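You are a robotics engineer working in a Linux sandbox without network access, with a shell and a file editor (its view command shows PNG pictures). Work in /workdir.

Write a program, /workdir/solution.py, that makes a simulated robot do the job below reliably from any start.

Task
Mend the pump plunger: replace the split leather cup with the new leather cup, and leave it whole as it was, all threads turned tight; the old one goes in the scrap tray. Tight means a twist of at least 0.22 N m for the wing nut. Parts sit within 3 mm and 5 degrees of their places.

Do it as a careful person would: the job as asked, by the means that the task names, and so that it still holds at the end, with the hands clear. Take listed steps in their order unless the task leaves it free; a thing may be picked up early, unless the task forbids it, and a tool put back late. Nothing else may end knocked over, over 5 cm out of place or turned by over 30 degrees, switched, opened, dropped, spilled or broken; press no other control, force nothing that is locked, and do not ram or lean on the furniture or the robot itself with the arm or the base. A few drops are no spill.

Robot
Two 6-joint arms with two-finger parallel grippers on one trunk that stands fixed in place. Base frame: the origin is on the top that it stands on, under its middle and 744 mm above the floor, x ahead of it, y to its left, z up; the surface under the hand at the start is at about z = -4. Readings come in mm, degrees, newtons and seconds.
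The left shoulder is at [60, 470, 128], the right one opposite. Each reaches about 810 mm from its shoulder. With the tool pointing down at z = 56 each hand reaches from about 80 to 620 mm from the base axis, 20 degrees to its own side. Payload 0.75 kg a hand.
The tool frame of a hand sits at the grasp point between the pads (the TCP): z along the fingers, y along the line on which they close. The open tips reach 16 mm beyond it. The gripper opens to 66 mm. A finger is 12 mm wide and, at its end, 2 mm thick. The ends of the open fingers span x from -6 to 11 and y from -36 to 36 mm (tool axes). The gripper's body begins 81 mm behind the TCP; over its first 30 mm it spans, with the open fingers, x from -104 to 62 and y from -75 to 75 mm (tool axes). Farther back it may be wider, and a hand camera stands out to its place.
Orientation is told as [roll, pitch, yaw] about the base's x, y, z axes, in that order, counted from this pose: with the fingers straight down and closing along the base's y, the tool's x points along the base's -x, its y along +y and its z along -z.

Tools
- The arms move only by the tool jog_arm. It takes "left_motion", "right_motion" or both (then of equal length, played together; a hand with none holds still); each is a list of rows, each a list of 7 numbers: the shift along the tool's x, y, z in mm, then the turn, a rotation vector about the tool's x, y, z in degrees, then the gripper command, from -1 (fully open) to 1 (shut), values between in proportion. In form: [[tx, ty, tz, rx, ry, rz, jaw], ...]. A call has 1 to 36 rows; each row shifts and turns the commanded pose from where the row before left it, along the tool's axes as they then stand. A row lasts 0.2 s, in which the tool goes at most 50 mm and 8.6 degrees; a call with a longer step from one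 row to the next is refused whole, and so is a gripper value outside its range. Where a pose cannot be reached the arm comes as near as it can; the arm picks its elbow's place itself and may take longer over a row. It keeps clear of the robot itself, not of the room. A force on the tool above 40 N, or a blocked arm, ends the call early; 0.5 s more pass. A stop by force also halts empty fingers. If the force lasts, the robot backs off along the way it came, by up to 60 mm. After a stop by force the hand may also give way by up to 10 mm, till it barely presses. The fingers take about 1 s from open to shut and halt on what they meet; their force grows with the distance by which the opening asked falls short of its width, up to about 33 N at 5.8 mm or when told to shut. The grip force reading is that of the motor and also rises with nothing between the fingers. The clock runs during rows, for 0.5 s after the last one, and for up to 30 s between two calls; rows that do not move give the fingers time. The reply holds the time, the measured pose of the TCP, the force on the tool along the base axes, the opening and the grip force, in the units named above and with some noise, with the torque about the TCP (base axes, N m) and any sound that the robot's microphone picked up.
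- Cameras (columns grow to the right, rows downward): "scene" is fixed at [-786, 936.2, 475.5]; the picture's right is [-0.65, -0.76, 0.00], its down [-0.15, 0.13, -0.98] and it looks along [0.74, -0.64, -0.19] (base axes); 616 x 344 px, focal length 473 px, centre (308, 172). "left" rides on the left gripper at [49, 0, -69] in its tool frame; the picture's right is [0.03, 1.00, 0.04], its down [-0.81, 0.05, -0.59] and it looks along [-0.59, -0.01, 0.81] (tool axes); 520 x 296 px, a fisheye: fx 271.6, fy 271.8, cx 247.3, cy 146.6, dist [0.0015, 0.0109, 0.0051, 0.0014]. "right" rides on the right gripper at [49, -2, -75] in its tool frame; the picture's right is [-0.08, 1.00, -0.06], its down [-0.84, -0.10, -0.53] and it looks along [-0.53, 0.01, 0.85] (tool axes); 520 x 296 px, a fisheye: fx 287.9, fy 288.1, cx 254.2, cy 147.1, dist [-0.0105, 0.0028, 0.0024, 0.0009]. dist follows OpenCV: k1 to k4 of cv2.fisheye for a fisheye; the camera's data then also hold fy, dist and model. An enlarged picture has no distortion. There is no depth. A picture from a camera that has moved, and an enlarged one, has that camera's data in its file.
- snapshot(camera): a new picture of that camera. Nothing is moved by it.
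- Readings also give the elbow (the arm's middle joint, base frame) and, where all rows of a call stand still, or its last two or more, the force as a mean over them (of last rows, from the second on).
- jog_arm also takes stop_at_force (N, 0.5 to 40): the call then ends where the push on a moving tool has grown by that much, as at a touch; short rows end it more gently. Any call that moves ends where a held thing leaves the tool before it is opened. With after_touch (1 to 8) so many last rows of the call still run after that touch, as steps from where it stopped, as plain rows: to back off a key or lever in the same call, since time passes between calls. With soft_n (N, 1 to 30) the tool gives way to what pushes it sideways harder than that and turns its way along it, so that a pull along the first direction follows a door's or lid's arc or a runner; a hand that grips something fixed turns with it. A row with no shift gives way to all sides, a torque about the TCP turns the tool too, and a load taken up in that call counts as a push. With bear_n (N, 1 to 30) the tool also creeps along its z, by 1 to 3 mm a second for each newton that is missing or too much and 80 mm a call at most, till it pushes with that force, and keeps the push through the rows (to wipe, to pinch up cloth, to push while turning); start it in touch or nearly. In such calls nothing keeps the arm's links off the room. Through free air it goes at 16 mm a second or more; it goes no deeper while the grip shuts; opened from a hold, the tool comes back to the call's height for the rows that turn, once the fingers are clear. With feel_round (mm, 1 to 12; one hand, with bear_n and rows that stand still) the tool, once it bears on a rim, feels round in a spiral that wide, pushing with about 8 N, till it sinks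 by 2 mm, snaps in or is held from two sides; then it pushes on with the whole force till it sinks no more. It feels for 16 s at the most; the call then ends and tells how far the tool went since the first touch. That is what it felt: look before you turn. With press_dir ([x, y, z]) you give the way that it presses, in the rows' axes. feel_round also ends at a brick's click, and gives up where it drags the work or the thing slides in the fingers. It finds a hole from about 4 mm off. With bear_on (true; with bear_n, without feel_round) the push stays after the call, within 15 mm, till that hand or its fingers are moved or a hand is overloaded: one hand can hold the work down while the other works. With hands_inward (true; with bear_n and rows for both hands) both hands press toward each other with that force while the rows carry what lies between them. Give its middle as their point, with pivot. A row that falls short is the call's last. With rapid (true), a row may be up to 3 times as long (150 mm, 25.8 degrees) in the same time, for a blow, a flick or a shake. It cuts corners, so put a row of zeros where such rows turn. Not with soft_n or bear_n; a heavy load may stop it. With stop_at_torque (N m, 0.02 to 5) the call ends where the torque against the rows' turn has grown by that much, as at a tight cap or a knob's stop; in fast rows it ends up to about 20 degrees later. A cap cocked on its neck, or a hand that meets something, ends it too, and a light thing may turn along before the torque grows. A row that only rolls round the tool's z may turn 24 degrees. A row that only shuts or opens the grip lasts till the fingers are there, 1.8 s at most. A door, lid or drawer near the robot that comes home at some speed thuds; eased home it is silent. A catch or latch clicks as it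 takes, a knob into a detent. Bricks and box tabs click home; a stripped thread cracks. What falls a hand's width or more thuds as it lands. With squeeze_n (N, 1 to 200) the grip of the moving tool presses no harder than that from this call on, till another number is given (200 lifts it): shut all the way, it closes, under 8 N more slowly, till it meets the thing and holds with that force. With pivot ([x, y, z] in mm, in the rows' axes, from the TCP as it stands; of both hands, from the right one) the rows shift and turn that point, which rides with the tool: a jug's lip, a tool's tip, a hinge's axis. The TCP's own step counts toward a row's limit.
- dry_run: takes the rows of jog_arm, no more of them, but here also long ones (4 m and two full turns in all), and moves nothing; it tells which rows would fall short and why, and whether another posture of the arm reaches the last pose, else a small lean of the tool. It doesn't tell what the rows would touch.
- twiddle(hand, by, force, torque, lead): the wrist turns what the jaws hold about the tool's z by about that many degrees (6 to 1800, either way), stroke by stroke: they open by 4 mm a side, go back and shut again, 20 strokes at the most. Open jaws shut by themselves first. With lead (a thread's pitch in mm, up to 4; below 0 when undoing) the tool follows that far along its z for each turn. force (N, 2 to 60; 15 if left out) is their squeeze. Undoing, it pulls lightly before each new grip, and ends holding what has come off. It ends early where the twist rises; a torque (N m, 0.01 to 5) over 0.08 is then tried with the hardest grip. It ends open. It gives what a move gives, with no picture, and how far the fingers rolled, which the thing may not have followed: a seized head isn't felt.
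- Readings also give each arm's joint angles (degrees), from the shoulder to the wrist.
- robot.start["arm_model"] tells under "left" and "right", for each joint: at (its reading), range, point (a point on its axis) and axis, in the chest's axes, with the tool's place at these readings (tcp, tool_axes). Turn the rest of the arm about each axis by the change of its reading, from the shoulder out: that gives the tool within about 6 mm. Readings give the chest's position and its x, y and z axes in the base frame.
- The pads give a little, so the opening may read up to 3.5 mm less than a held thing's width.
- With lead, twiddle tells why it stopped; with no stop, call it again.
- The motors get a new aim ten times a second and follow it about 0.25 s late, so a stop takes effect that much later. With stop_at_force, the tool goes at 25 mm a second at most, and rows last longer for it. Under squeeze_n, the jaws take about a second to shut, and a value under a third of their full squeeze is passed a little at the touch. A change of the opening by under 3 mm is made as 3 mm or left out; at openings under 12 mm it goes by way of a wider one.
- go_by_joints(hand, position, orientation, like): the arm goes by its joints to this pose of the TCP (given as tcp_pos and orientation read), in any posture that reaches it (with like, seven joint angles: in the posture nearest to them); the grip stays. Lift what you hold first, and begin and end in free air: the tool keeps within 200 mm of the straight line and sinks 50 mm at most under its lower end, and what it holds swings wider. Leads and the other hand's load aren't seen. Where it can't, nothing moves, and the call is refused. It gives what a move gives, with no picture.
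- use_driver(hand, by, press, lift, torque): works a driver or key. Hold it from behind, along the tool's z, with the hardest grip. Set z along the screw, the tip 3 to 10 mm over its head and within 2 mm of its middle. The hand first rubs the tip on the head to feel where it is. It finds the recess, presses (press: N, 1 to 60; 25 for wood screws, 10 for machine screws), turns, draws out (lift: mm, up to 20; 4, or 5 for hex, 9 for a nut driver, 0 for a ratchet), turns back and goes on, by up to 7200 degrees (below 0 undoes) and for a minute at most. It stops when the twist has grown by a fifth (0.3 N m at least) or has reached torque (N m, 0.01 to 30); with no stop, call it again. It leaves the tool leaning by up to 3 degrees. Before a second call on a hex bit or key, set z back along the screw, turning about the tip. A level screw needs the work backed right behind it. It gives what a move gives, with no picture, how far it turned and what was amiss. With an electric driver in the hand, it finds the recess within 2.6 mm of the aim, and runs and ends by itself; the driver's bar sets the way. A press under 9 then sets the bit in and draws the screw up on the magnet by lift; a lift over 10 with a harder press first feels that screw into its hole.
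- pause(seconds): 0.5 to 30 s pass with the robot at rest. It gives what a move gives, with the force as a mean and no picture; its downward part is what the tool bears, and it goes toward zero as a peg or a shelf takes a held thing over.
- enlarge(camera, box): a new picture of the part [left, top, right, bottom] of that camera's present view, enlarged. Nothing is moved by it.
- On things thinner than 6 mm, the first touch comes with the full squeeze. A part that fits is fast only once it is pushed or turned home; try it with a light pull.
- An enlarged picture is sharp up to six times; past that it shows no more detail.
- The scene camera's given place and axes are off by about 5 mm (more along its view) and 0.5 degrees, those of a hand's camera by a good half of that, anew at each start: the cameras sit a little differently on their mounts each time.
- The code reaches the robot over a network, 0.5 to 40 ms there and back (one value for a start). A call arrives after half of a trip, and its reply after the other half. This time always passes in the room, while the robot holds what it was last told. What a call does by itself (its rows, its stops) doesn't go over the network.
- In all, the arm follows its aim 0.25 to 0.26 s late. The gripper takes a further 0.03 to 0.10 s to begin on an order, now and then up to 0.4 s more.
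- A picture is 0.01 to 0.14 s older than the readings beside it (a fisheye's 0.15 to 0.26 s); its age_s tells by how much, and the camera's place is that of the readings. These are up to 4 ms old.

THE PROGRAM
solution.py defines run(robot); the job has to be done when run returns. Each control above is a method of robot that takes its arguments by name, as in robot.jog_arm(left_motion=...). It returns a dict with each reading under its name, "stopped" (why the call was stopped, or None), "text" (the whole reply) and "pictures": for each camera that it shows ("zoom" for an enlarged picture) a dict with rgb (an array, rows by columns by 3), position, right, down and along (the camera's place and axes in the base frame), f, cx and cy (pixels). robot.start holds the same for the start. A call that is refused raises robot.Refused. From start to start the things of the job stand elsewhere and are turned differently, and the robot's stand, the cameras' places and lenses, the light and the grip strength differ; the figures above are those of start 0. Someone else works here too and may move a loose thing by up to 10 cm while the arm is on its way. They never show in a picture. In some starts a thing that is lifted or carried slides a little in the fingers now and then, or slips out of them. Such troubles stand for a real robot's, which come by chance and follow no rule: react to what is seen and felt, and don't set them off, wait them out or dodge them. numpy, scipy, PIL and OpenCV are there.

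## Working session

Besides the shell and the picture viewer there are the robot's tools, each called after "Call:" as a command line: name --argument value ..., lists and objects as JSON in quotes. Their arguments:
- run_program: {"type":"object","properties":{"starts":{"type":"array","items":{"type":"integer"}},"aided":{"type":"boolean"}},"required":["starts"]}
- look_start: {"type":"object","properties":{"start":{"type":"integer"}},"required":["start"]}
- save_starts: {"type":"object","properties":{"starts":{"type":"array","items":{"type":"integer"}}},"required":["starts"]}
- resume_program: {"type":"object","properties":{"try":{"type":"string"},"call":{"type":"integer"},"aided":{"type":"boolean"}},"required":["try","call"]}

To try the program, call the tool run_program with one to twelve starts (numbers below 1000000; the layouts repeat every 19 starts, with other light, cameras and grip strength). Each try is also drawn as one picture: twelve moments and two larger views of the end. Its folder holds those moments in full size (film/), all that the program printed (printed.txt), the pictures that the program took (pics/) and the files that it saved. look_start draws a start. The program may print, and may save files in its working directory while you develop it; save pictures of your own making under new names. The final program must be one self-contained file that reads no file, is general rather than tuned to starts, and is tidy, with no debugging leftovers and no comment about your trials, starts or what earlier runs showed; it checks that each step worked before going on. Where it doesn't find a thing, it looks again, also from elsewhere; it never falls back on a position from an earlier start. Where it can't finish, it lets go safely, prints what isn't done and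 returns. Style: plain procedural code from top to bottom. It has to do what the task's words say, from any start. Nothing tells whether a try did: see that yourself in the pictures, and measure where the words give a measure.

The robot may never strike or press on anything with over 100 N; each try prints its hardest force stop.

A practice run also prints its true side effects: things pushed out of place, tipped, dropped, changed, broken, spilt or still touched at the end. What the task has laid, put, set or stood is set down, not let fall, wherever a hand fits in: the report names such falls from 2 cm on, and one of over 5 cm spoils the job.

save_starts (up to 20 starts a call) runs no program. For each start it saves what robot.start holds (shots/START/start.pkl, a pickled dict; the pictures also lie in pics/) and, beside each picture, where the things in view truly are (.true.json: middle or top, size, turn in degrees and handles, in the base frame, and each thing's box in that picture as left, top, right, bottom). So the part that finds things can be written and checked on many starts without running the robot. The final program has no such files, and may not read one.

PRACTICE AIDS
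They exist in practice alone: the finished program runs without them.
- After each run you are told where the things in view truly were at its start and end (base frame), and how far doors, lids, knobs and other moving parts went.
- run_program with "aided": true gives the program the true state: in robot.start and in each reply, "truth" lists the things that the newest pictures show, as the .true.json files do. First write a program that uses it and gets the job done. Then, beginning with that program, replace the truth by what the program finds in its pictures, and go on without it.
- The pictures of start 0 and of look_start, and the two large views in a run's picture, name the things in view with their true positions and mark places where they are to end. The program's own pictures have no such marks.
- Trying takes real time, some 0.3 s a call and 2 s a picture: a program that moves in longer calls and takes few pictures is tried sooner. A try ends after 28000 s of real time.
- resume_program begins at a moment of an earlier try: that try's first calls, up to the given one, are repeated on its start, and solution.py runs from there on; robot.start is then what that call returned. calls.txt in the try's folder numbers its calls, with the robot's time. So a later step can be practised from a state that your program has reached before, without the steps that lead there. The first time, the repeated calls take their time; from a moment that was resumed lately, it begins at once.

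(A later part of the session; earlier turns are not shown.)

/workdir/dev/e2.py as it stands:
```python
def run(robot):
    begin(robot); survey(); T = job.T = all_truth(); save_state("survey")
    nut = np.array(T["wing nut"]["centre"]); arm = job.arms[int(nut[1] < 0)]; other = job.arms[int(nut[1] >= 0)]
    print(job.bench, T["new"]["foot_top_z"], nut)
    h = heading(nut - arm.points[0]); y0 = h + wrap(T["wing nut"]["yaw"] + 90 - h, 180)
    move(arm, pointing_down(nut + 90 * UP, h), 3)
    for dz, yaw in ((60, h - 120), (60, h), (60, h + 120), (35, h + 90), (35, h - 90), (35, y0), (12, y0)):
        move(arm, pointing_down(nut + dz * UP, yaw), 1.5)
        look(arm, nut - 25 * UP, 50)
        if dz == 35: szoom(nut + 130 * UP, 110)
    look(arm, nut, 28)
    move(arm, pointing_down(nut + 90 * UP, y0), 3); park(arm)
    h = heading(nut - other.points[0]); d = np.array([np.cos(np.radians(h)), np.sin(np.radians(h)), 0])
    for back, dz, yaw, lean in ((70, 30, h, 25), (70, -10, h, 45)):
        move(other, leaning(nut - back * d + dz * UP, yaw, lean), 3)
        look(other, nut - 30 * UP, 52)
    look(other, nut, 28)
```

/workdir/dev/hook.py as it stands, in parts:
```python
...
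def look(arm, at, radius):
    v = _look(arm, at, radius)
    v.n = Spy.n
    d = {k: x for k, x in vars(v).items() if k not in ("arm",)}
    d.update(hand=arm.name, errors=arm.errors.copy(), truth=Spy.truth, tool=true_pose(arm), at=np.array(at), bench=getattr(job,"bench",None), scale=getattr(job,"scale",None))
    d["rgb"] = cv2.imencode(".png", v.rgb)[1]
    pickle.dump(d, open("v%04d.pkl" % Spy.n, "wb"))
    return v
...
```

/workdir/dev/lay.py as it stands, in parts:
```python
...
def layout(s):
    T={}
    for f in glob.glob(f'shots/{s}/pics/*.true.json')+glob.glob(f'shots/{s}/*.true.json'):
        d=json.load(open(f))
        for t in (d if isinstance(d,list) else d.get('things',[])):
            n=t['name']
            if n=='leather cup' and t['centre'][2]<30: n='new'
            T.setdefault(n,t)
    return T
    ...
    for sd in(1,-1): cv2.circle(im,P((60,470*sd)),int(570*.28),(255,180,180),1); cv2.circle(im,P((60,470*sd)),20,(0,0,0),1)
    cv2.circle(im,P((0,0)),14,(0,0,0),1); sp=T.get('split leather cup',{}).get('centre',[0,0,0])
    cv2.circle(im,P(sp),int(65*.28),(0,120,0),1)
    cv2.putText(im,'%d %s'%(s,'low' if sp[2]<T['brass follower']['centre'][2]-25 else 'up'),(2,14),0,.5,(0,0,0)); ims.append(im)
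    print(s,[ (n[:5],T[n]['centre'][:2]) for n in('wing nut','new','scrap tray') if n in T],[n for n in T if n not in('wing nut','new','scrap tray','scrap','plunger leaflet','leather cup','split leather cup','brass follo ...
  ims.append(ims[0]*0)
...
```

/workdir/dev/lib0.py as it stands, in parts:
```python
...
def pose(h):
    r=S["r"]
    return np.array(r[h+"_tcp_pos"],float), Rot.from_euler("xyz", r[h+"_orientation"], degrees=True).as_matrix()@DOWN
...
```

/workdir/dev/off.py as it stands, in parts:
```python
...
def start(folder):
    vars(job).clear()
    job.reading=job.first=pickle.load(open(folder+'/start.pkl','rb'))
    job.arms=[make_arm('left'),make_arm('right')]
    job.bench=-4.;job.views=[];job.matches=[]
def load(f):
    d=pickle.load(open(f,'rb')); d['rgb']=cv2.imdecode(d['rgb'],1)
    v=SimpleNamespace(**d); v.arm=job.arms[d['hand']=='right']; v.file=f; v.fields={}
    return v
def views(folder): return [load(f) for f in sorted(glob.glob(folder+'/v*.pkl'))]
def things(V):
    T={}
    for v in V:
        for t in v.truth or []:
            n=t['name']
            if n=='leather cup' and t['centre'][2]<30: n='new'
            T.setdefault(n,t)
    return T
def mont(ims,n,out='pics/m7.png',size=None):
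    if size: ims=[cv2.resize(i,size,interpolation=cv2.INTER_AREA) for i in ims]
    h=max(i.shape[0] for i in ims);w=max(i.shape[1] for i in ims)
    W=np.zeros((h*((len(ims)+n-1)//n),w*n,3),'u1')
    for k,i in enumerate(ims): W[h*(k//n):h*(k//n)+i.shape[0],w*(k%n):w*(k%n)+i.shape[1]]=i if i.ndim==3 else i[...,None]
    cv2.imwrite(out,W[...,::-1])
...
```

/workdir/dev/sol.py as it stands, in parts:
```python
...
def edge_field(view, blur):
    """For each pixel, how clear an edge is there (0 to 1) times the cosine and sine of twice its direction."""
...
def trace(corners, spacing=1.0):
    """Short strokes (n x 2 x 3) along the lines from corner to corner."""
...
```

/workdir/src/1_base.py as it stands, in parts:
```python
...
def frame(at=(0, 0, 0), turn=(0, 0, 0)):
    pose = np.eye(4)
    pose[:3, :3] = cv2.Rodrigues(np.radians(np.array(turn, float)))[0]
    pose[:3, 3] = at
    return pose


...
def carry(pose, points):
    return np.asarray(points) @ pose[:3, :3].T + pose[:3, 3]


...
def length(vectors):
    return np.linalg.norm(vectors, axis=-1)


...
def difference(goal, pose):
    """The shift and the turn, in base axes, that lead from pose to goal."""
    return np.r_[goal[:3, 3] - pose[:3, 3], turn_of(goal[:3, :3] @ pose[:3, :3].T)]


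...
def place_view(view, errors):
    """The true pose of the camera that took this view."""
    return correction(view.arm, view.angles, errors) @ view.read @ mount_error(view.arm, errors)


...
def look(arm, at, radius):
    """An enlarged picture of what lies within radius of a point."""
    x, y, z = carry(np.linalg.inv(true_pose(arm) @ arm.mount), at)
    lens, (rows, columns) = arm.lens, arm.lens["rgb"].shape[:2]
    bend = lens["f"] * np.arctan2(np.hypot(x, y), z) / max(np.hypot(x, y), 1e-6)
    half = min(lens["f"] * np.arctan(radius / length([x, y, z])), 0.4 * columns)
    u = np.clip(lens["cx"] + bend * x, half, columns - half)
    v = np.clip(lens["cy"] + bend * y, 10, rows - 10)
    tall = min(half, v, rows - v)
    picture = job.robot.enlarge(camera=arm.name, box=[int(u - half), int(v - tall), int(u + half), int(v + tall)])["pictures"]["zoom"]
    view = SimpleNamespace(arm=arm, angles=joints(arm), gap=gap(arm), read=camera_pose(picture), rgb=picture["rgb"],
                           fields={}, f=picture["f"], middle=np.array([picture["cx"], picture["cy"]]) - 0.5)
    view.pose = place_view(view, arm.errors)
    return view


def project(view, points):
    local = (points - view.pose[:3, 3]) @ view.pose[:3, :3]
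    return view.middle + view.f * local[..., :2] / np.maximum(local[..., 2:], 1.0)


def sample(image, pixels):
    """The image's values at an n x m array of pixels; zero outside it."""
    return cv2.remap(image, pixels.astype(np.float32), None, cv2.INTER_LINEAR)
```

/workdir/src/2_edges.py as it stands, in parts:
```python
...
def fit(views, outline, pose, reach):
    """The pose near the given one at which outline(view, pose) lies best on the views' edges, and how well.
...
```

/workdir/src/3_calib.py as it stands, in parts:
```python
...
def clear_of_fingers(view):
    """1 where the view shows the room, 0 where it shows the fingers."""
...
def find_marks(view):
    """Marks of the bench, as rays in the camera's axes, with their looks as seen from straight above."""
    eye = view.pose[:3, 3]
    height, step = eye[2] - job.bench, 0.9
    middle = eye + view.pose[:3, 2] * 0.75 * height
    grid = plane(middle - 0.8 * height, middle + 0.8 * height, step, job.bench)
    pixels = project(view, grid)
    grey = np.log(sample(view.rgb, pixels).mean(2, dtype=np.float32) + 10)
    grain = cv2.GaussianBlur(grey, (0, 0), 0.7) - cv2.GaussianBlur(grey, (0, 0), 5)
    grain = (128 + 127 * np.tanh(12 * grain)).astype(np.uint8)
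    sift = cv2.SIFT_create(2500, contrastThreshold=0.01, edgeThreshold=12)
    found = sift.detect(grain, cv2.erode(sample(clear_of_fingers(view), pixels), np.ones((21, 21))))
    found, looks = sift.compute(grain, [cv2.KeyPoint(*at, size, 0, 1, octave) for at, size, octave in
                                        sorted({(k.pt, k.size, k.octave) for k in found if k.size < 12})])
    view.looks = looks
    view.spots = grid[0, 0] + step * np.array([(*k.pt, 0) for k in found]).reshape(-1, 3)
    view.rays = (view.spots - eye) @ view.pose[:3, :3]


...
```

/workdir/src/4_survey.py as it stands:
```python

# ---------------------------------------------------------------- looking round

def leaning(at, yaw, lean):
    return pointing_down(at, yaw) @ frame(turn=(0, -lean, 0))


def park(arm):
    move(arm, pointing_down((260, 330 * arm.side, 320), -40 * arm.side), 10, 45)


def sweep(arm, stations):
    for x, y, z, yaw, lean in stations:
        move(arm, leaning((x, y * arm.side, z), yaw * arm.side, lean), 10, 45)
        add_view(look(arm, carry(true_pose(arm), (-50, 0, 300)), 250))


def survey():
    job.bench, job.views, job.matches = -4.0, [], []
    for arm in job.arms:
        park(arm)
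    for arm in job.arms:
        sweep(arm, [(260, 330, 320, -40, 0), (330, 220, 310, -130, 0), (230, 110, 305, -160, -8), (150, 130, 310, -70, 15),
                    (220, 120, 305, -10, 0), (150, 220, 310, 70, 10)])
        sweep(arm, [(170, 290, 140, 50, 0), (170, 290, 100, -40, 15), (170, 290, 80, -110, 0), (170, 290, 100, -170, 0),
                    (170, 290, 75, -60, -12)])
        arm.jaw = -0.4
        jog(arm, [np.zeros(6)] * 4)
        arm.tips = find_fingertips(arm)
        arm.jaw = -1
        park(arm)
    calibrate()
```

View /workdir/pics/m7.png

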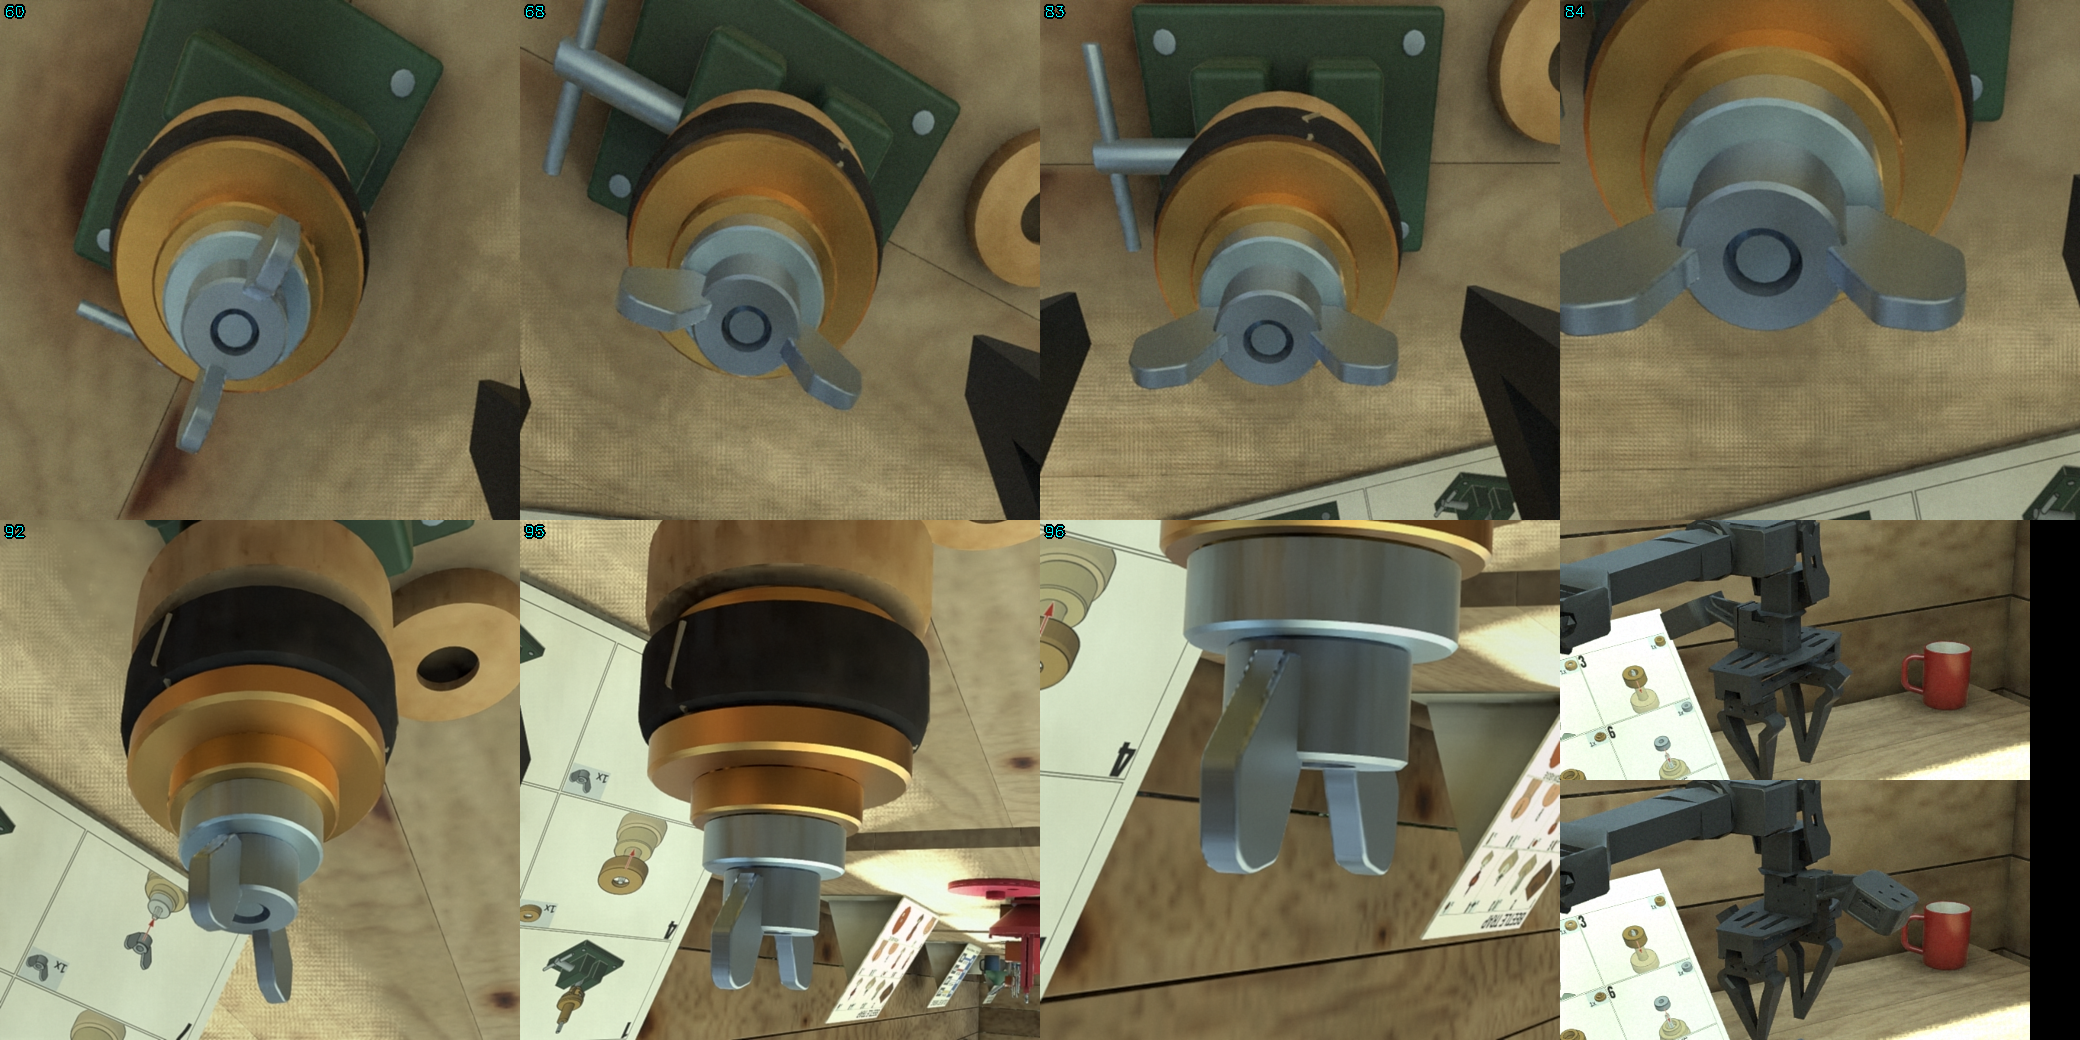

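```bash
cd /workdir
python3 - <<'E'
import sys; sys.path.insert(0,'dev')
from lay import *
rows=[]
for s in range(19):
    T=layout(s); b=T['new']['foot_top_z'][0]
    cups=sorted([T[n]['foot_top_z'] for n in('leather cup','split leather cup') if n in T])
    rows.append((T['new']['size'][0],s,[T[n]['size'][::2] for n in('new','brass follower','steel collar','wing nut')],[[z-b for z in c] for c in cups+[T[n]['foot_top_z'] for n in('brass follower','steel collar','wing nut')]]))
for r in sorted(rows): print(str(r[1:]).replace('.0',''))
E
```

```text
(8, [[52, 15], [47, 15], [25, 8], [41, 22]], [[82, 97], [103, 117], [117, 132], [132, 141], [141, 163]])
(13, [[52, 15], [47, 15], [25, 8], [41, 22]], [[82, 97], [102, 117], [117, 132], [132, 141], [141, 162]])
(14, [[52, 15], [47, 15], [25, 8], [41, 22]], [[82, 97], [103, 118], [118, 133], [133, 141], [142, 164]])
(10, [[53, 15], [47, 15], [25, 8], [41, 22]], [[83, 98], [104, 119], [119, 134], [134, 142], [143, 165]])
(16, [[53, 15], [48, 15], [26, 9], [42, 22]], [[84, 99], [105, 120], [120, 135], [135, 144], [145, 167]])
(1, [[54, 16], [49, 16], [26, 9], [42, 22]], [[86, 101], [107, 122], [122, 138], [138, 147], [148, 170]])
(6, [[54, 16], [49, 16], [26, 9], [43, 22]], [[86, 101], [107, 123], [123, 138], [138, 147], [149, 172]])
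(0, [[55, 16], [50, 16], [27, 9], [43, 23]], [[87, 103], [109, 125], [125, 140], [140, 149], [150, 172]])
(4, [[55, 16], [50, 16], [27, 9], [43, 23]], [[87, 103], [109, 125], [124, 140], [140, 149], [149, 172]])
(7, [[55, 16], [49, 16], [26, 9], [43, 23]], [[86, 101], [107, 123], [123, 139], [139, 147], [150, 172]])
(5, [[56, 16], [50, 16], [27, 9], [44, 23]], [[88, 104], [110, 126], [126, 142], [142, 151], [151, 175]])
(9, [[56, 16], [50, 16], [27, 9], [44, 23]], [[88, 104], [110, 126], [126, 142], [142, 151], [151, 175]])
(15, [[56, 16], [51, 16], [27, 9], [44, 23]], [[89, 105], [111, 127], [127, 143], [143, 152], [152, 176]])
(17, [[56, 16], [50, 16], [27, 9], [44, 23]], [[88, 105], [111, 127], [127, 143], [143, 152], [153, 176]])
(2, [[57, 16], [51, 16], [28, 9], [45, 23]], [[90, 106], [112, 128], [128, 145], [145, 154], [154, 177]])
(11, [[59, 17], [53, 17], [29, 10], [47, 25]], [[94, 111], [117, 134], [134, 152], [152, 161], [162, 187]])
(12, [[59, 17], [53, 17], [28, 9], [46, 24]], [[93, 110], [116, 133], [133, 150], [150, 159], [161, 185]])
(18, [[59, 17], [53, 17], [29, 10], [47, 25]], [[94, 111], [117, 134], [134, 151], [151, 161], [161, 185]])
(3, [[60, 17], [54, 17], [29, 10], [47, 25]], [[94, 111], [117, 134], [134, 151], [151, 161], [161, 186]])
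```

```bash
cd /workdir && mv src/4_survey.py src/5_survey.py && cat > src/4_parts.py <<'E'

# ---------------------------------------------------------------- the parts' shapes

# Half cross-sections as (radius, height) and seats above the bench, for a plunger of the usual size.
SECTIONS = dict(
    cup=[(28, 0), (27, 13), (25, 16), (10.6, 16), (10.6, 12), (23.5, 12), (25, 0)],
    spacer=[(22.5, 0), (22.5, 17), (21.5, 18), (10.6, 18), (10.6, 0)],
    follower=[(25.2, 0), (25.2, 7), (24.2, 8), (16.5, 8), (16.5, 15), (15.5, 16), (10.6, 16), (10.6, 0)],
    collar=[(13.5, 0), (13.5, 8.2), (12.7, 9), (4.6, 9), (4.6, 0)],
    nut=[(8.5, 0), (8.5, 11.4), (7.9, 12), (4.2, 12), (4.2, 0)],
    rod=[(10, 88), (10, 138), (4, 140), (4, 160), (3, 161), (0, 161), (0, 88)])
WING = [(8.5, 2), (20.5, 12), (22, 21), (20.5, 23), (14, 23), (6.5, 12)]
WING_HALF = 1.9
STACK = [("cup", 88), ("spacer", 104), ("cup", 110), ("follower", 126), ("collar", 142), ("nut", 151)]


def outline_of(parts, scale, hiding=()):
    """The outline function for (name, height) parts on one axis; the hiding ones only cover the others."""
    solid = np.zeros((2, 2000, 320), np.uint8)
    for name, height in [*parts, *hiding]:
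        for layer, corners in enumerate([SECTIONS[name], WING][:1 + (name == "nut")]):
            cv2.fillPoly(solid[layer], [np.int32(10 * (np.array(corners) + [0, height + 1]))], 1)
    solid = ndimage.minimum_filter(solid, (1, 4, 4))

    def outline(view, pose):
        eye = carry(np.linalg.inv(pose), view.pose[:3, 3]) / scale
        strokes = []
        for name, height in parts:
            section = np.array(SECTIONS[name]) + [0, height]
            for (radius, z), (next_radius, next_z) in zip(section, section[1:]):
                angles = np.linspace(0, 2 * np.pi, int(24 + 3 * radius), endpoint=False)[:, None] + [0, 0.01]
                strokes.append(np.stack([radius * np.cos(angles), radius * np.sin(angles), z + 0 * angles], -1))
            if name == "nut":
                strokes += [trace([(side * r, face * WING_HALF, height + z) for r, z in WING]) for side in (-1, 1) for face in (-1, 1)]
        strokes = np.concatenate(strokes)
        rays = (eye - strokes[:, :1]) / length(eye - strokes[:, :1])[..., None]
        x, y, z = np.moveaxis(strokes[:, :1] + rays * np.geomspace(0.6, 70, 60)[:, None], -1, 0)
        rows = np.clip(10 * (z + 1), 0, 1999).astype(int)
        hidden = solid[0, rows, np.minimum(10 * np.hypot(x, y), 319).astype(int)] | (
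            solid[1, rows, np.minimum(10 * abs(x), 319).astype(int)] & (abs(y) < WING_HALF - 0.2))
        strokes = scale * strokes[~hidden.any(1)]
        return strokes[sample(view.clear, project(view, carry(pose, strokes[None, :, 0])))[0] > 0] if len(strokes) else strokes

    return outline

E
python3 - <<'E'
s=open('/workdir/src/1_base.py').read()
s=s.replace('''    view.pose = place_view(view, arm.errors)
    return view''','''    view.pose = place_view(view, arm.errors)
    view.clear = clear_of_fingers(view)
    return view''')
open('/workdir/src/1_base.py','w').write(s)
s=open('/workdir/src/3_calib.py').read()
s=s.replace("sample(clear_of_fingers(view), pixels)","sample(view.clear, pixels)")
open('/workdir/src/3_calib.py','w').write(s)
s=open('/workdir/dev/off.py').read()
s=s.replace("v.fields={}","v.fields={}; v.arm.errors=v.errors[:19]\n    if not hasattr(v,'clear'): v.clear=clear_of_fingers(v)")
s+='''
def draw(v,items,k=1):
    im=cv2.resize(v.rgb,None,fx=k,fy=k,interpolation=cv2.INTER_CUBIC)
    for (o,p),c in zip(items,[(0,255,0),(255,0,0),(0,128,255),(255,255,0)]):
        s=o(v,p)
        for q in project(v,carry(p,s[:,0])): cv2.circle(im,tuple(np.round(((q+.5)*k-.5)*16).astype(int)),10,c,-1,cv2.LINE_AA,4)
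    return im
'''
open('/workdir/dev/off.py','w').write(s)
s=open('/workdir/dev/hook.py').read()
s=s.replace('if k not in ("arm",)','if k not in ("arm", "clear")')
open('/workdir/dev/hook.py','w').write(s)
E
./mk.sh dev/e2.py
cat > dev/t5.py <<'E'
from off import *
ims=[];R=0;N=0;W=0;WN=0
rr,zz=np.meshgrid(np.arange(2,31,.1),np.arange(178,84,-.1))
keep=[]
for f in sorted(glob.glob('runs/011_*')):
    start(f); V=views(f); T=things(V); V=V[24:]; b=V[0].bench; c=T['wing nut']['centre']
    res=[]
    for s in np.arange(.93,1.08,.01):
        o=outline_of(STACK[:5],s,STACK[5:])
        res.append((*fit(V[:6],o,frame((c[0],c[1],b),(0,0,T['wing nut']['yaw'])),[8,8,5]),s))
    s0=max(res,key=lambda r:r[1])
    res=[(*fit(V[:7],outline_of(STACK[:5],s,STACK[5:]),s0[0],[2,2,4]),s) for s in s0[2]+np.arange(-.012,.0121,.002)]
    p,sc,s=max(res,key=lambda r:r[1]); o=outline_of(STACK[:5],s,STACK[5:]); on=outline_of(STACK[5:],s)
    print(f,p[:3,3],c,b,'s %.3f %.3f'%(s,(T['steel collar']['foot_top_z'][1]-T['new']['foot_top_z'][0])/151),sc)
    pn,scn=fit(V[:8],on,p,[1,1,5,0,0,8]); print(' nut',difference(pn,p),scn)
    for v in V:
        q,sc=fit([v],o,p,[7,7,7]); qn,scn=fit([v],on,q@np.linalg.inv(p)@pn,[0,0,2,0,0,4]); print('   ',q[:3,3]-p[:3,3],round(sc,2),difference(qn,q)[[2,5]],round(scn,2))
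        keep.append((v.file,q,qn,s))
        if f.endswith('21') and v.n in(68,84,95,96): ims.append(draw(v,[(o,q),(on,qn)],1.5))
pickle.dump(keep,open('dev/keep.pkl','wb'))
mont(ims,2)
E
time python3 dev/t5.py
```

```text
runs/011_start20 [221.69 -11.48  -3.41] [222.0, -11.0, 158.0] 0.44334460547690424 s 0.994 0.974 0.45245108852261673
 nut [ 0.02  0.11  0.22  0.    0.   -0.85] 0.3111156265899957
    [-0.08  0.13  0.65] 0.47 [ 0.34 -0.83] 0.34
    [-0.19  0.03  0.44] 0.5 [-0.44 -1.09] 0.36
    [0.16 0.19 0.2 ] 0.46 [ 0.21 -0.58] 0.36
    [-0.13 -0.08 -0.59] 0.49 [ 0.3  -0.37] 0.36
    [-0.09 -0.1   0.2 ] 0.47 [ 0.09 -0.66] 0.32
    [ 0.01 -0.04  0.  ] 0.43 [ 0.36 -1.  ] 0.3
    [ 0.12  0.09 -0.37] 0.41 [ 0.69 -0.26] 0.31
    [-0.    0.04  0.  ] 0.37 [ 0.75 -0.74] 0.26
    [ 0.4  -1.96 -1.27] 0.42 [ 0.66 -0.96] 0.35
    [ 0.79 -3.21 -0.42] 0.41 [ 0.96 -0.03] 0.42
    [ 1.24 -5.45 -0.84] 0.41 [1.15 1.75] 0.28
runs/011_start21 [273.37  57.52 -14.9 ] [273.0, 59.0, 156.0] -10.335591783566638 s 1.046 1.020 0.3827982745575464
 nut [ 0.05 -0.13 -0.78  0.    0.   -0.42] 0.24508254015053257
    [ 0.09 -0.01  1.13] 0.45 [-1.39 -0.06] 0.32
    [-0.47 -0.    0.42] 0.45 [-0.38  0.33] 0.28
    [-0.06 -0.16  0.62] 0.37 [-1.14 -0.29] 0.29
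    [-0.09 -0.24  0.39] 0.38 [-0.66  0.11] 0.25
    [ 0.28  0.22 -0.06] 0.44 [-0.59 -0.42] 0.32
    [-0.07 -0.31 -0.21] 0.38 [-0.6   0.27] 0.25
    [ 0.25  0.02 -0.76] 0.37 [-0.14  0.62] 0.24
    [-0.16  0.18  0.83] 0.32 [-0.74  0.38] 0.21
    [-0.44  0.77 -1.85] 0.38 [-0.57 -0.86] 0.33
    [-0.2   1.36 -0.86] 0.43 [-0.26 -0.58] 0.44
    [ 0.04  1.44 -0.96] 0.42 [-0.19 -0.18] 0.42
runs/011_start25 [167.63  -3.76  -9.18] [167.0, -2.0, 156.0] -4.159205120278072 s 1.002 0.974 0.4136960876390234
 nut [0.11 0.05 1.51 0.   0.   0.05] 0.26541188384649406
    [0.17 0.02 0.02] 0.5 [1.87 0.25] 0.36
    [ 0.07 -0.29 -0.06] 0.44 [ 2.   -0.08] 0.3
    [-0.01  0.1   0.47] 0.41 [1.   0.37] 0.27
    [ 0.03 -0.04  0.2 ] 0.42 [2.26 0.1 ] 0.27
    [-0.15  0.2   0.44] 0.38 [1.46 0.36] 0.32
    [-0.09 -0.07  0.21] 0.42 [1.44 0.06] 0.27
    [0.24 0.03 0.24] 0.43 [ 2.28 -0.14] 0.25
    [ 0.2  -0.25  0.75] 0.38 [2.13 0.11] 0.19
    [-0.05 -3.79 -2.22] 0.41 [2.44 0.74] 0.4
    [ 0.37 -4.55 -0.58] 0.43 [ 2.58 -2.02] 0.37
    [ 1.4  -5.21 -0.59] 0.45 [2.62 0.59] 0.34
runs/011_start29 [186.11  41.77 -12.98] [180.0, 42.0, 146.0] -8.010875745595442 s 0.972 0.940 0.40638317796916745
 nut [ 0.07  0.02 -0.43  0.    0.   -0.31] 0.28345537166660273
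    [0.27 0.29 0.55] 0.47 [-0.53 -0.4 ] 0.36
    [-0.13  0.01  0.21] 0.41 [-0.46 -0.06] 0.32
    [ 0.18 -0.27 -0.01] 0.42 [-0.83 -0.42] 0.41
    [ 0.15 -0.12  0.03] 0.43 [-0.53 -0.37] 0.31
    [-0.06  0.38  0.68] 0.49 [-0.54 -0.51] 0.37
    [-0.08 -0.12 -0.  ] 0.42 [-0.62 -0.36] 0.27
    [ 0.05  0.1  -0.21] 0.39 [-0.16 -0.45] 0.29
    [-0.08  0.17  0.24] 0.36 [-0.36 -0.31] 0.25
    [ 0.79  1.29 -0.38] 0.4 [-0.22  0.19] 0.29
    [1.67 2.08 0.57] 0.43 [-0.36  0.18] 0.42
    [1.91 3.3  0.43] 0.48 [-0.66  0.32] 0.33
runs/011_start34 [109.52 -73.3   -8.24] [108.0, -71.0, 160.0] -3.084044326010175 s 1.036 1.007 0.45399550327368515
 nut [ 0.06  0.43  0.16  0.    0.   -0.3 ] 0.3370777516677967
    [0.24 0.44 1.19] 0.49 [-0.99 -0.89] 0.33
    [-0.42 -0.41  1.04] 0.51 [-1.22 -0.67] 0.38
    [0.07 0.26 1.13] 0.46 [-0.98 -0.27] 0.32
    [0.01 0.39 0.23] 0.44 [-0.92  0.01] 0.26
    [0.33 0.33 0.98] 0.5 [ 0.15 -1.03] 0.45
    [-0.28  0.38  0.99] 0.49 [ 0.16 -0.5 ] 0.47
    [0.19 0.25 1.03] 0.49 [-0.01 -0.03] 0.41
    [0.17 0.57 1.38] 0.51 [ 0.16 -0.1 ] 0.39
    [-0.29 -2.07 -0.86] 0.42 [ 0.23 -0.38] 0.37
    [-0.06 -3.03 -0.44] 0.46 [-0.08 -0.47] 0.46
    [ 0.61 -2.87 -0.43] 0.42 [-0.13  1.9 ] 0.38
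real	0m39.927s
user	1m9.361s
sys	0m3.060s
```

View /workdir/pics/m7.png

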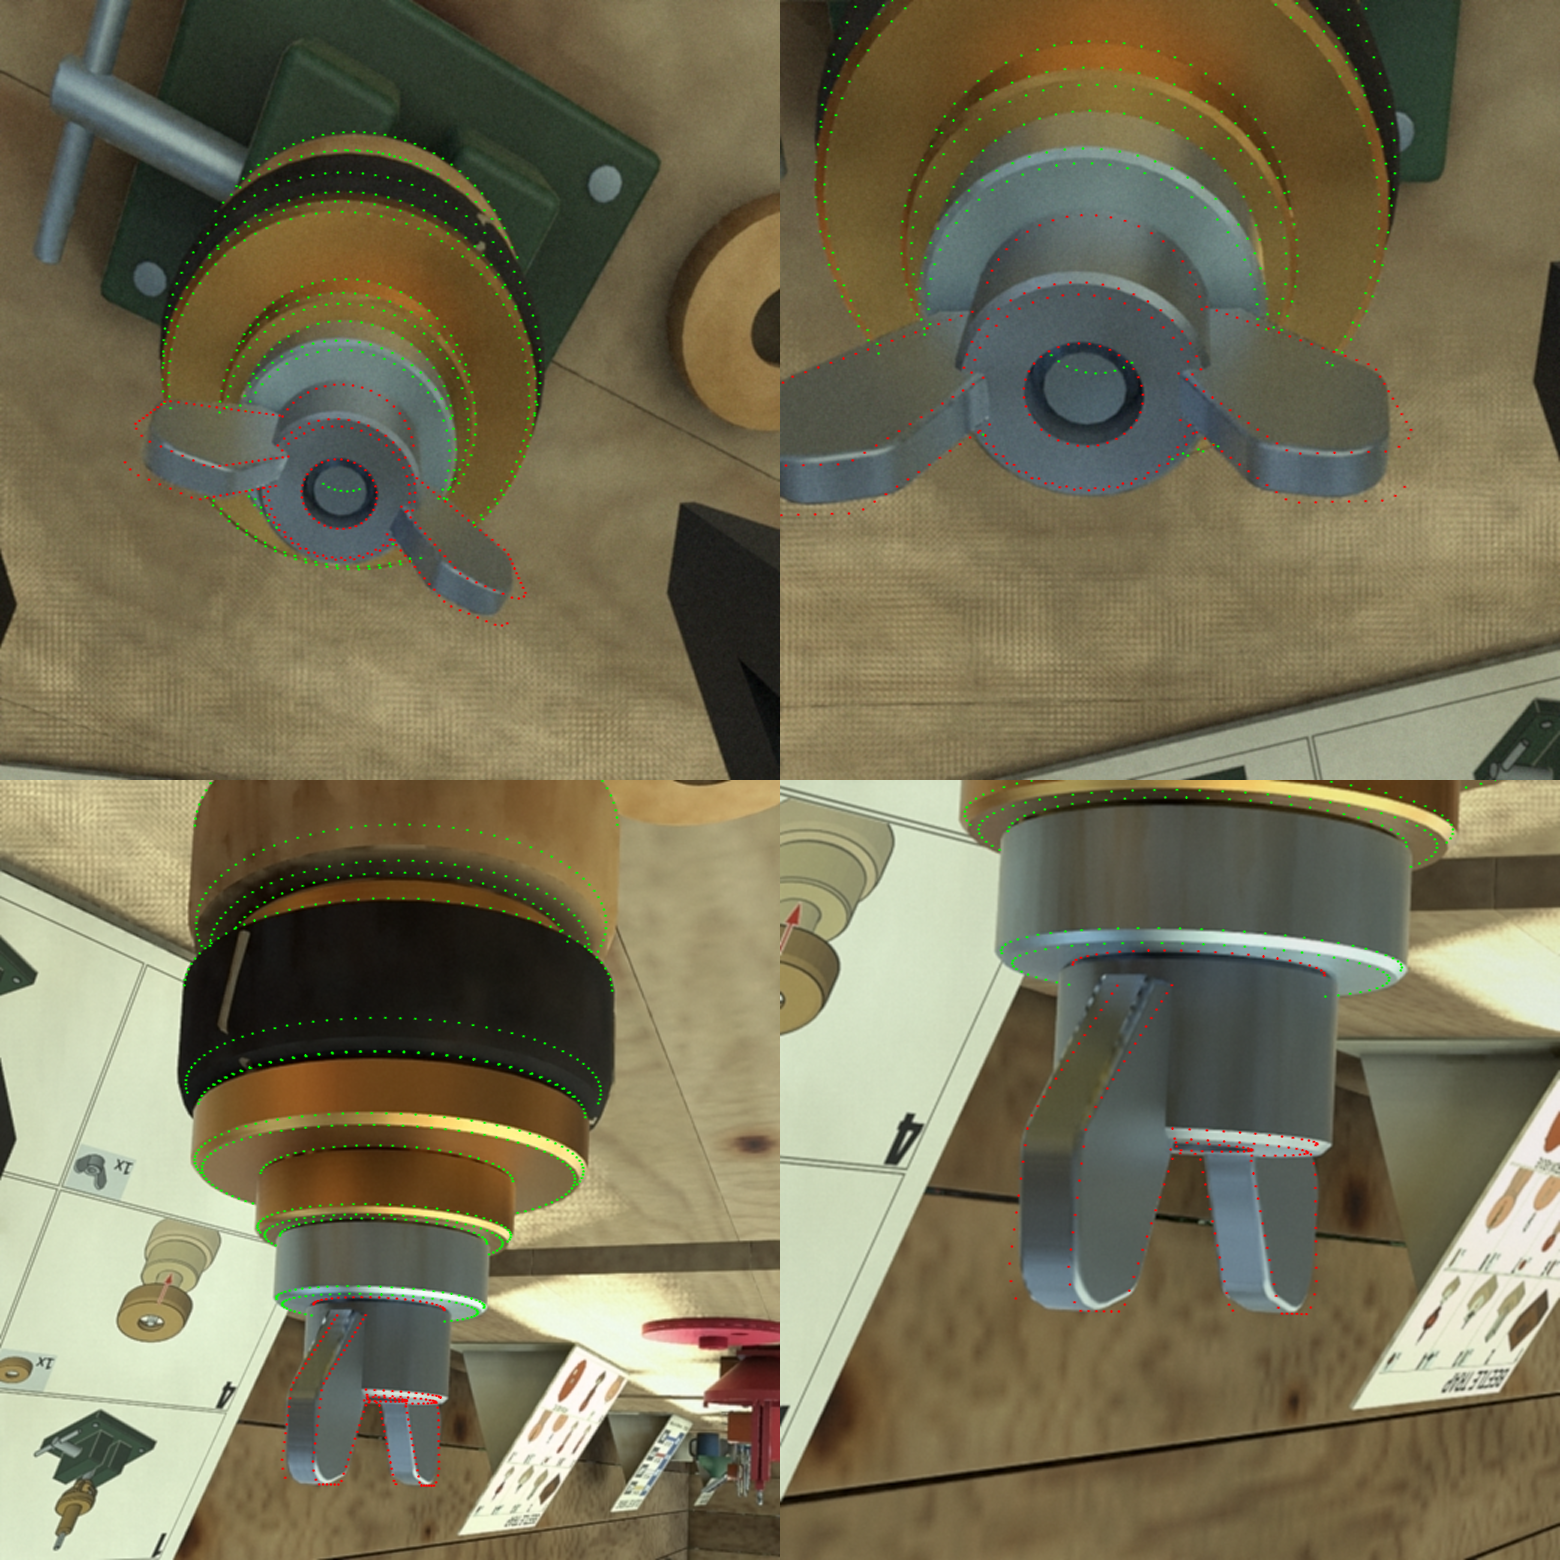

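```bash
cd /workdir && cat > dev/t6.py <<'E'
from off import *
keep=pickle.load(open('dev/keep.pkl','rb'))
rr,zz=np.meshgrid(np.arange(2,31,.125),np.arange(178,84,-.125))
R=np.zeros((2,)+rr.shape);W=np.zeros(rr.shape);cur=None
for i,(file,q,qn,s) in enumerate(keep):
    f=os.path.dirname(file)
    if f!=cur: start(f);cur=f
    v=load(file); k=i%11
    s2=s/1.028; q=q@frame((0,0,151*(s-s2))); qn=qn@frame((0,0,151*(s-s2)))
    eye=carry(np.linalg.inv(q),v.pose[:3,3]); a0=np.arctan2(eye[1],eye[0])
    for a in a0+np.radians(np.arange(-100,101,12.5)):
        aa=np.array([a,a+.01])
        st=np.stack([rr[...,None]*np.cos(aa),rr[...,None]*np.sin(aa),zz[...,None]+0*aa],-1)*s2
        e=project(v,carry(q,st)); d=e[:,:,1]-e[:,:,0]; t=2*np.arctan2(d[...,1],d[...,0]); g=sample(edge_field(v,1.),e[:,:,0])
        R[int(k>7)]+=-g[...,0]*np.cos(t)-g[...,1]*np.sin(t)
    if k in(5,6):
        eye=carry(np.linalg.inv(qn),v.pose[:3,3])
        if abs(eye[1])>35:
          for sd in(-1,1): W+=length(sample(edge_field(v,1.),project(v,carry(qn,np.stack([rr*sd,rr*0+np.sign(eye[1])*1.95,zz],-1)*s2))))
import matplotlib; matplotlib.use('Agg'); import matplotlib.pyplot as P
fig,ax=P.subplots(1,4,figsize=(17,13))
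for a,m in zip(ax,(R[0]/40,R[1]/15,R[0]/80+R[1]/30,W/W.max())):
    a.imshow(m,extent=(2,31,84,178),vmin=0,cmap='turbo'); a.set_yticks(range(84,179,4)); a.set_xticks(range(2,31,2)); a.grid(alpha=.25)
P.tight_layout(); P.savefig('pics/m7.png',dpi=90)
m=R[0]/80+R[1]/30; pk=(ndimage.maximum_filter(m,7)==m)&(m>.33)
print([(round(r,1),round(z,1),round(x,2)) for r,z,x in zip(rr[pk].tolist(),zz[pk].tolist(),m[pk].tolist())])
E
time python3 dev/t6.py
```

```text
Traceback (most recent call last):
  File "/workdir/dev/t6.py", line 20, in <module>
    import matplotlib; matplotlib.use('Agg'); import matplotlib.pyplot as P
    ^^^^^^^^^^^^^^^^^
ModuleNotFoundError: No module named 'matplotlib'

real	0m30.533s
user	0m29.363s
sys	0m1.854s
```

View /workdir/pics/m7.png

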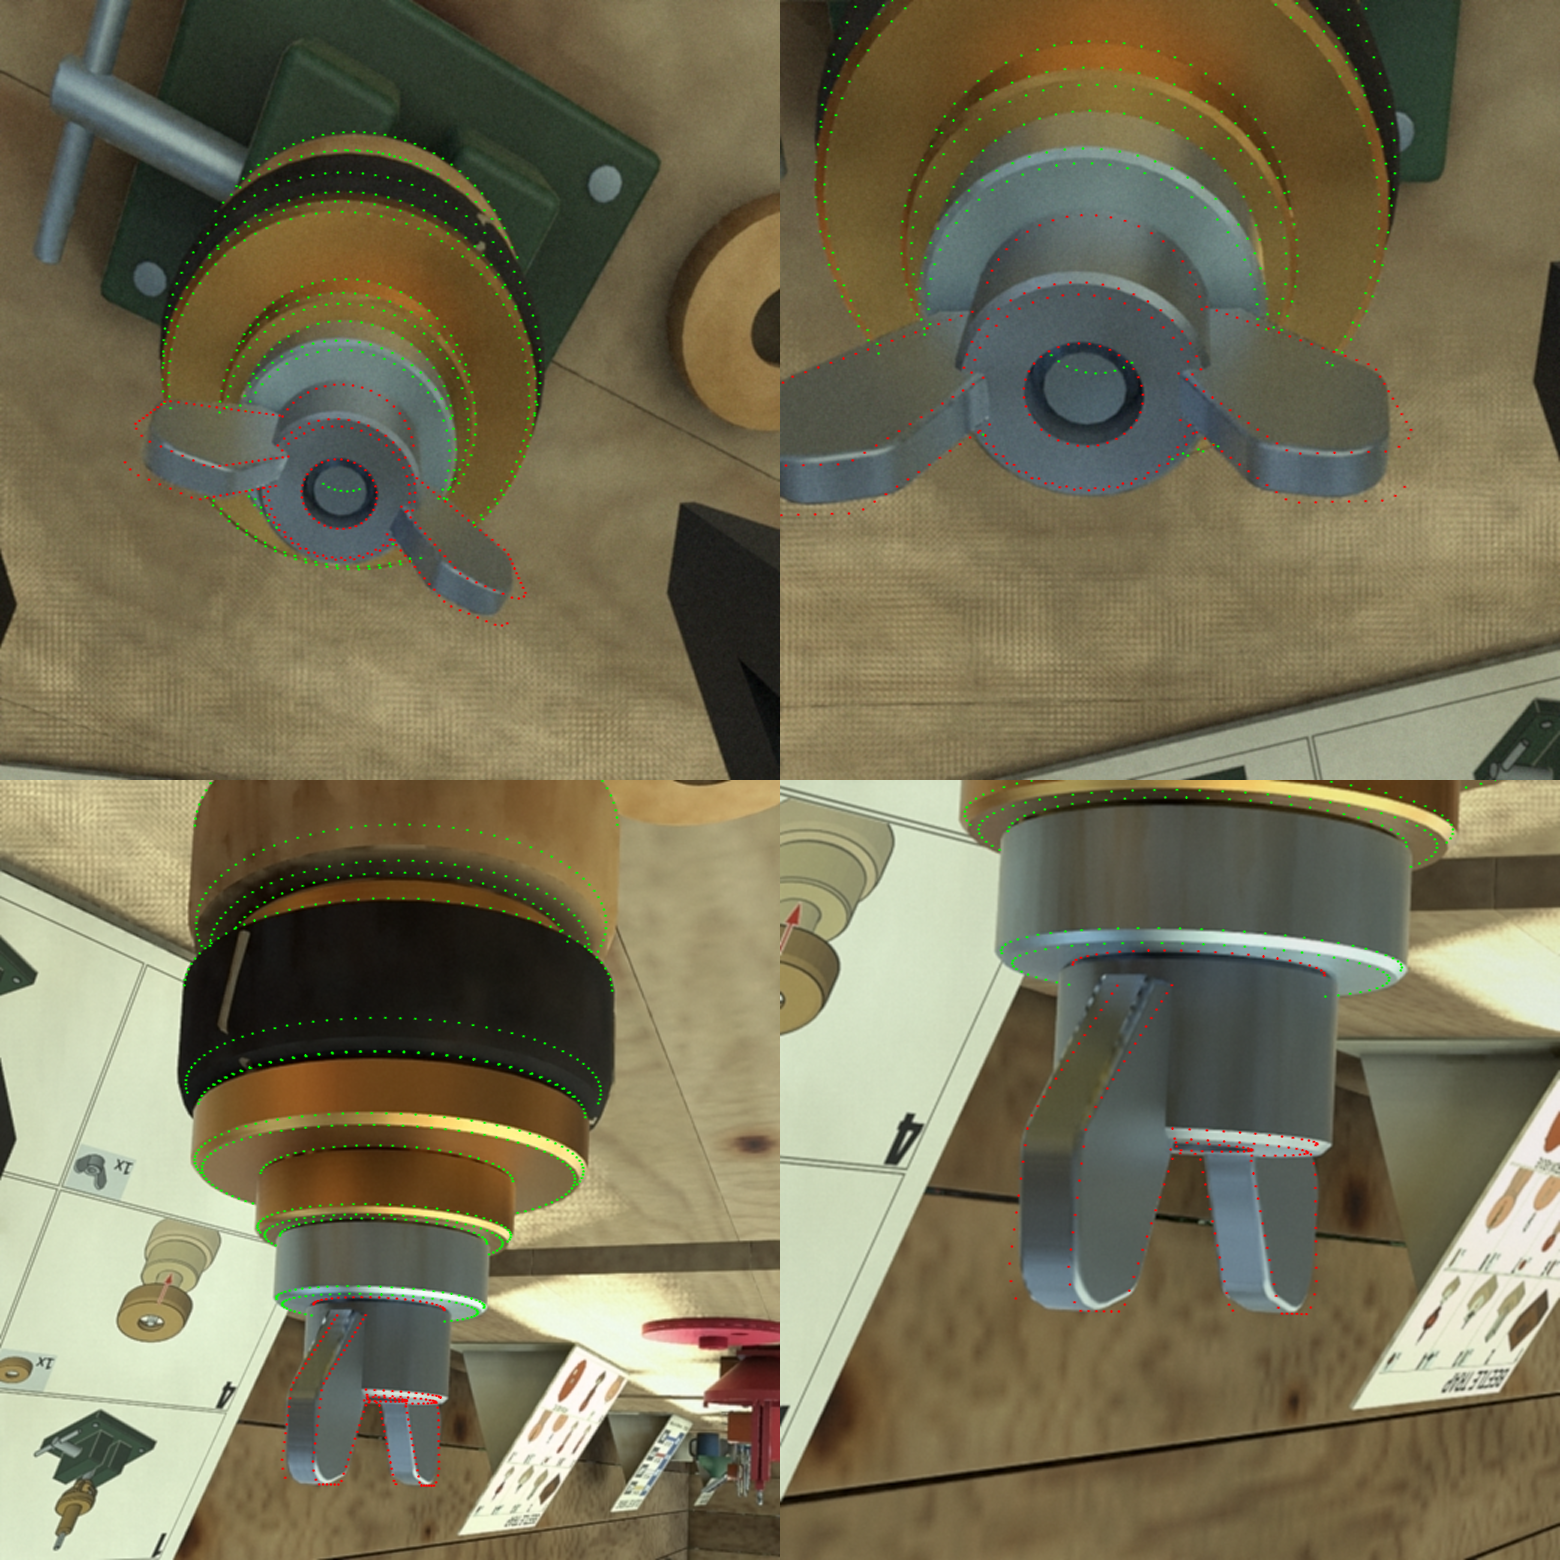

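```bash
cd /workdir && python3 - <<'E'
s=open('dev/t6.py').read()
a=s.index('import matplotlib'); b=s.index('m=R[0]/80')
s=s[:a]+'''ims=[]
for m in (R[0]/40/17*1.5,R[1]/15/17*1.5,(R[0]/80+R[1]/30)/17*1.5,W/W.max()):
    im=cv2.resize(cv2.applyColorMap((np.clip(m,0,1)*255).astype('u1'),cv2.COLORMAP_TURBO)[...,::-1],None,fx=1.5,fy=1.5)
    for z in range(88,178,4): cv2.putText(im,str(z),(0,(178-z)*12+4),0,.35,(255,255,255)); im[(178-z)*12,24::24]=255
    for r in range(4,31,4): cv2.putText(im,str(r),((r-2)*12-5,10),0,.35,(255,255,255))
    ims.append(im)
mont(ims,4); R/=17
'''+s[b:]
open('dev/t6.py','w').write(s)
E
rm pics/m7.png; python3 dev/t6.py
```

```text
[(4.4, 163.2, 0.4), (3.1, 162.1, 0.37), (14.1, 151.0, 0.43), (13.5, 150.9, 0.44), (14.1, 150.2, 0.55), (14.1, 142.2, 0.48), (16.4, 141.6, 0.5), (17.0, 141.0, 0.5), (16.4, 140.8, 0.44), (13.8, 140.2, 0.37), (25.9, 133.8, 0.39), (25.0, 133.5, 0.45), (26.0, 132.2, 0.49), (25.0, 131.9, 0.33), (26.0, 126.1, 0.43), (28.5, 108.8, 0.43)]
```

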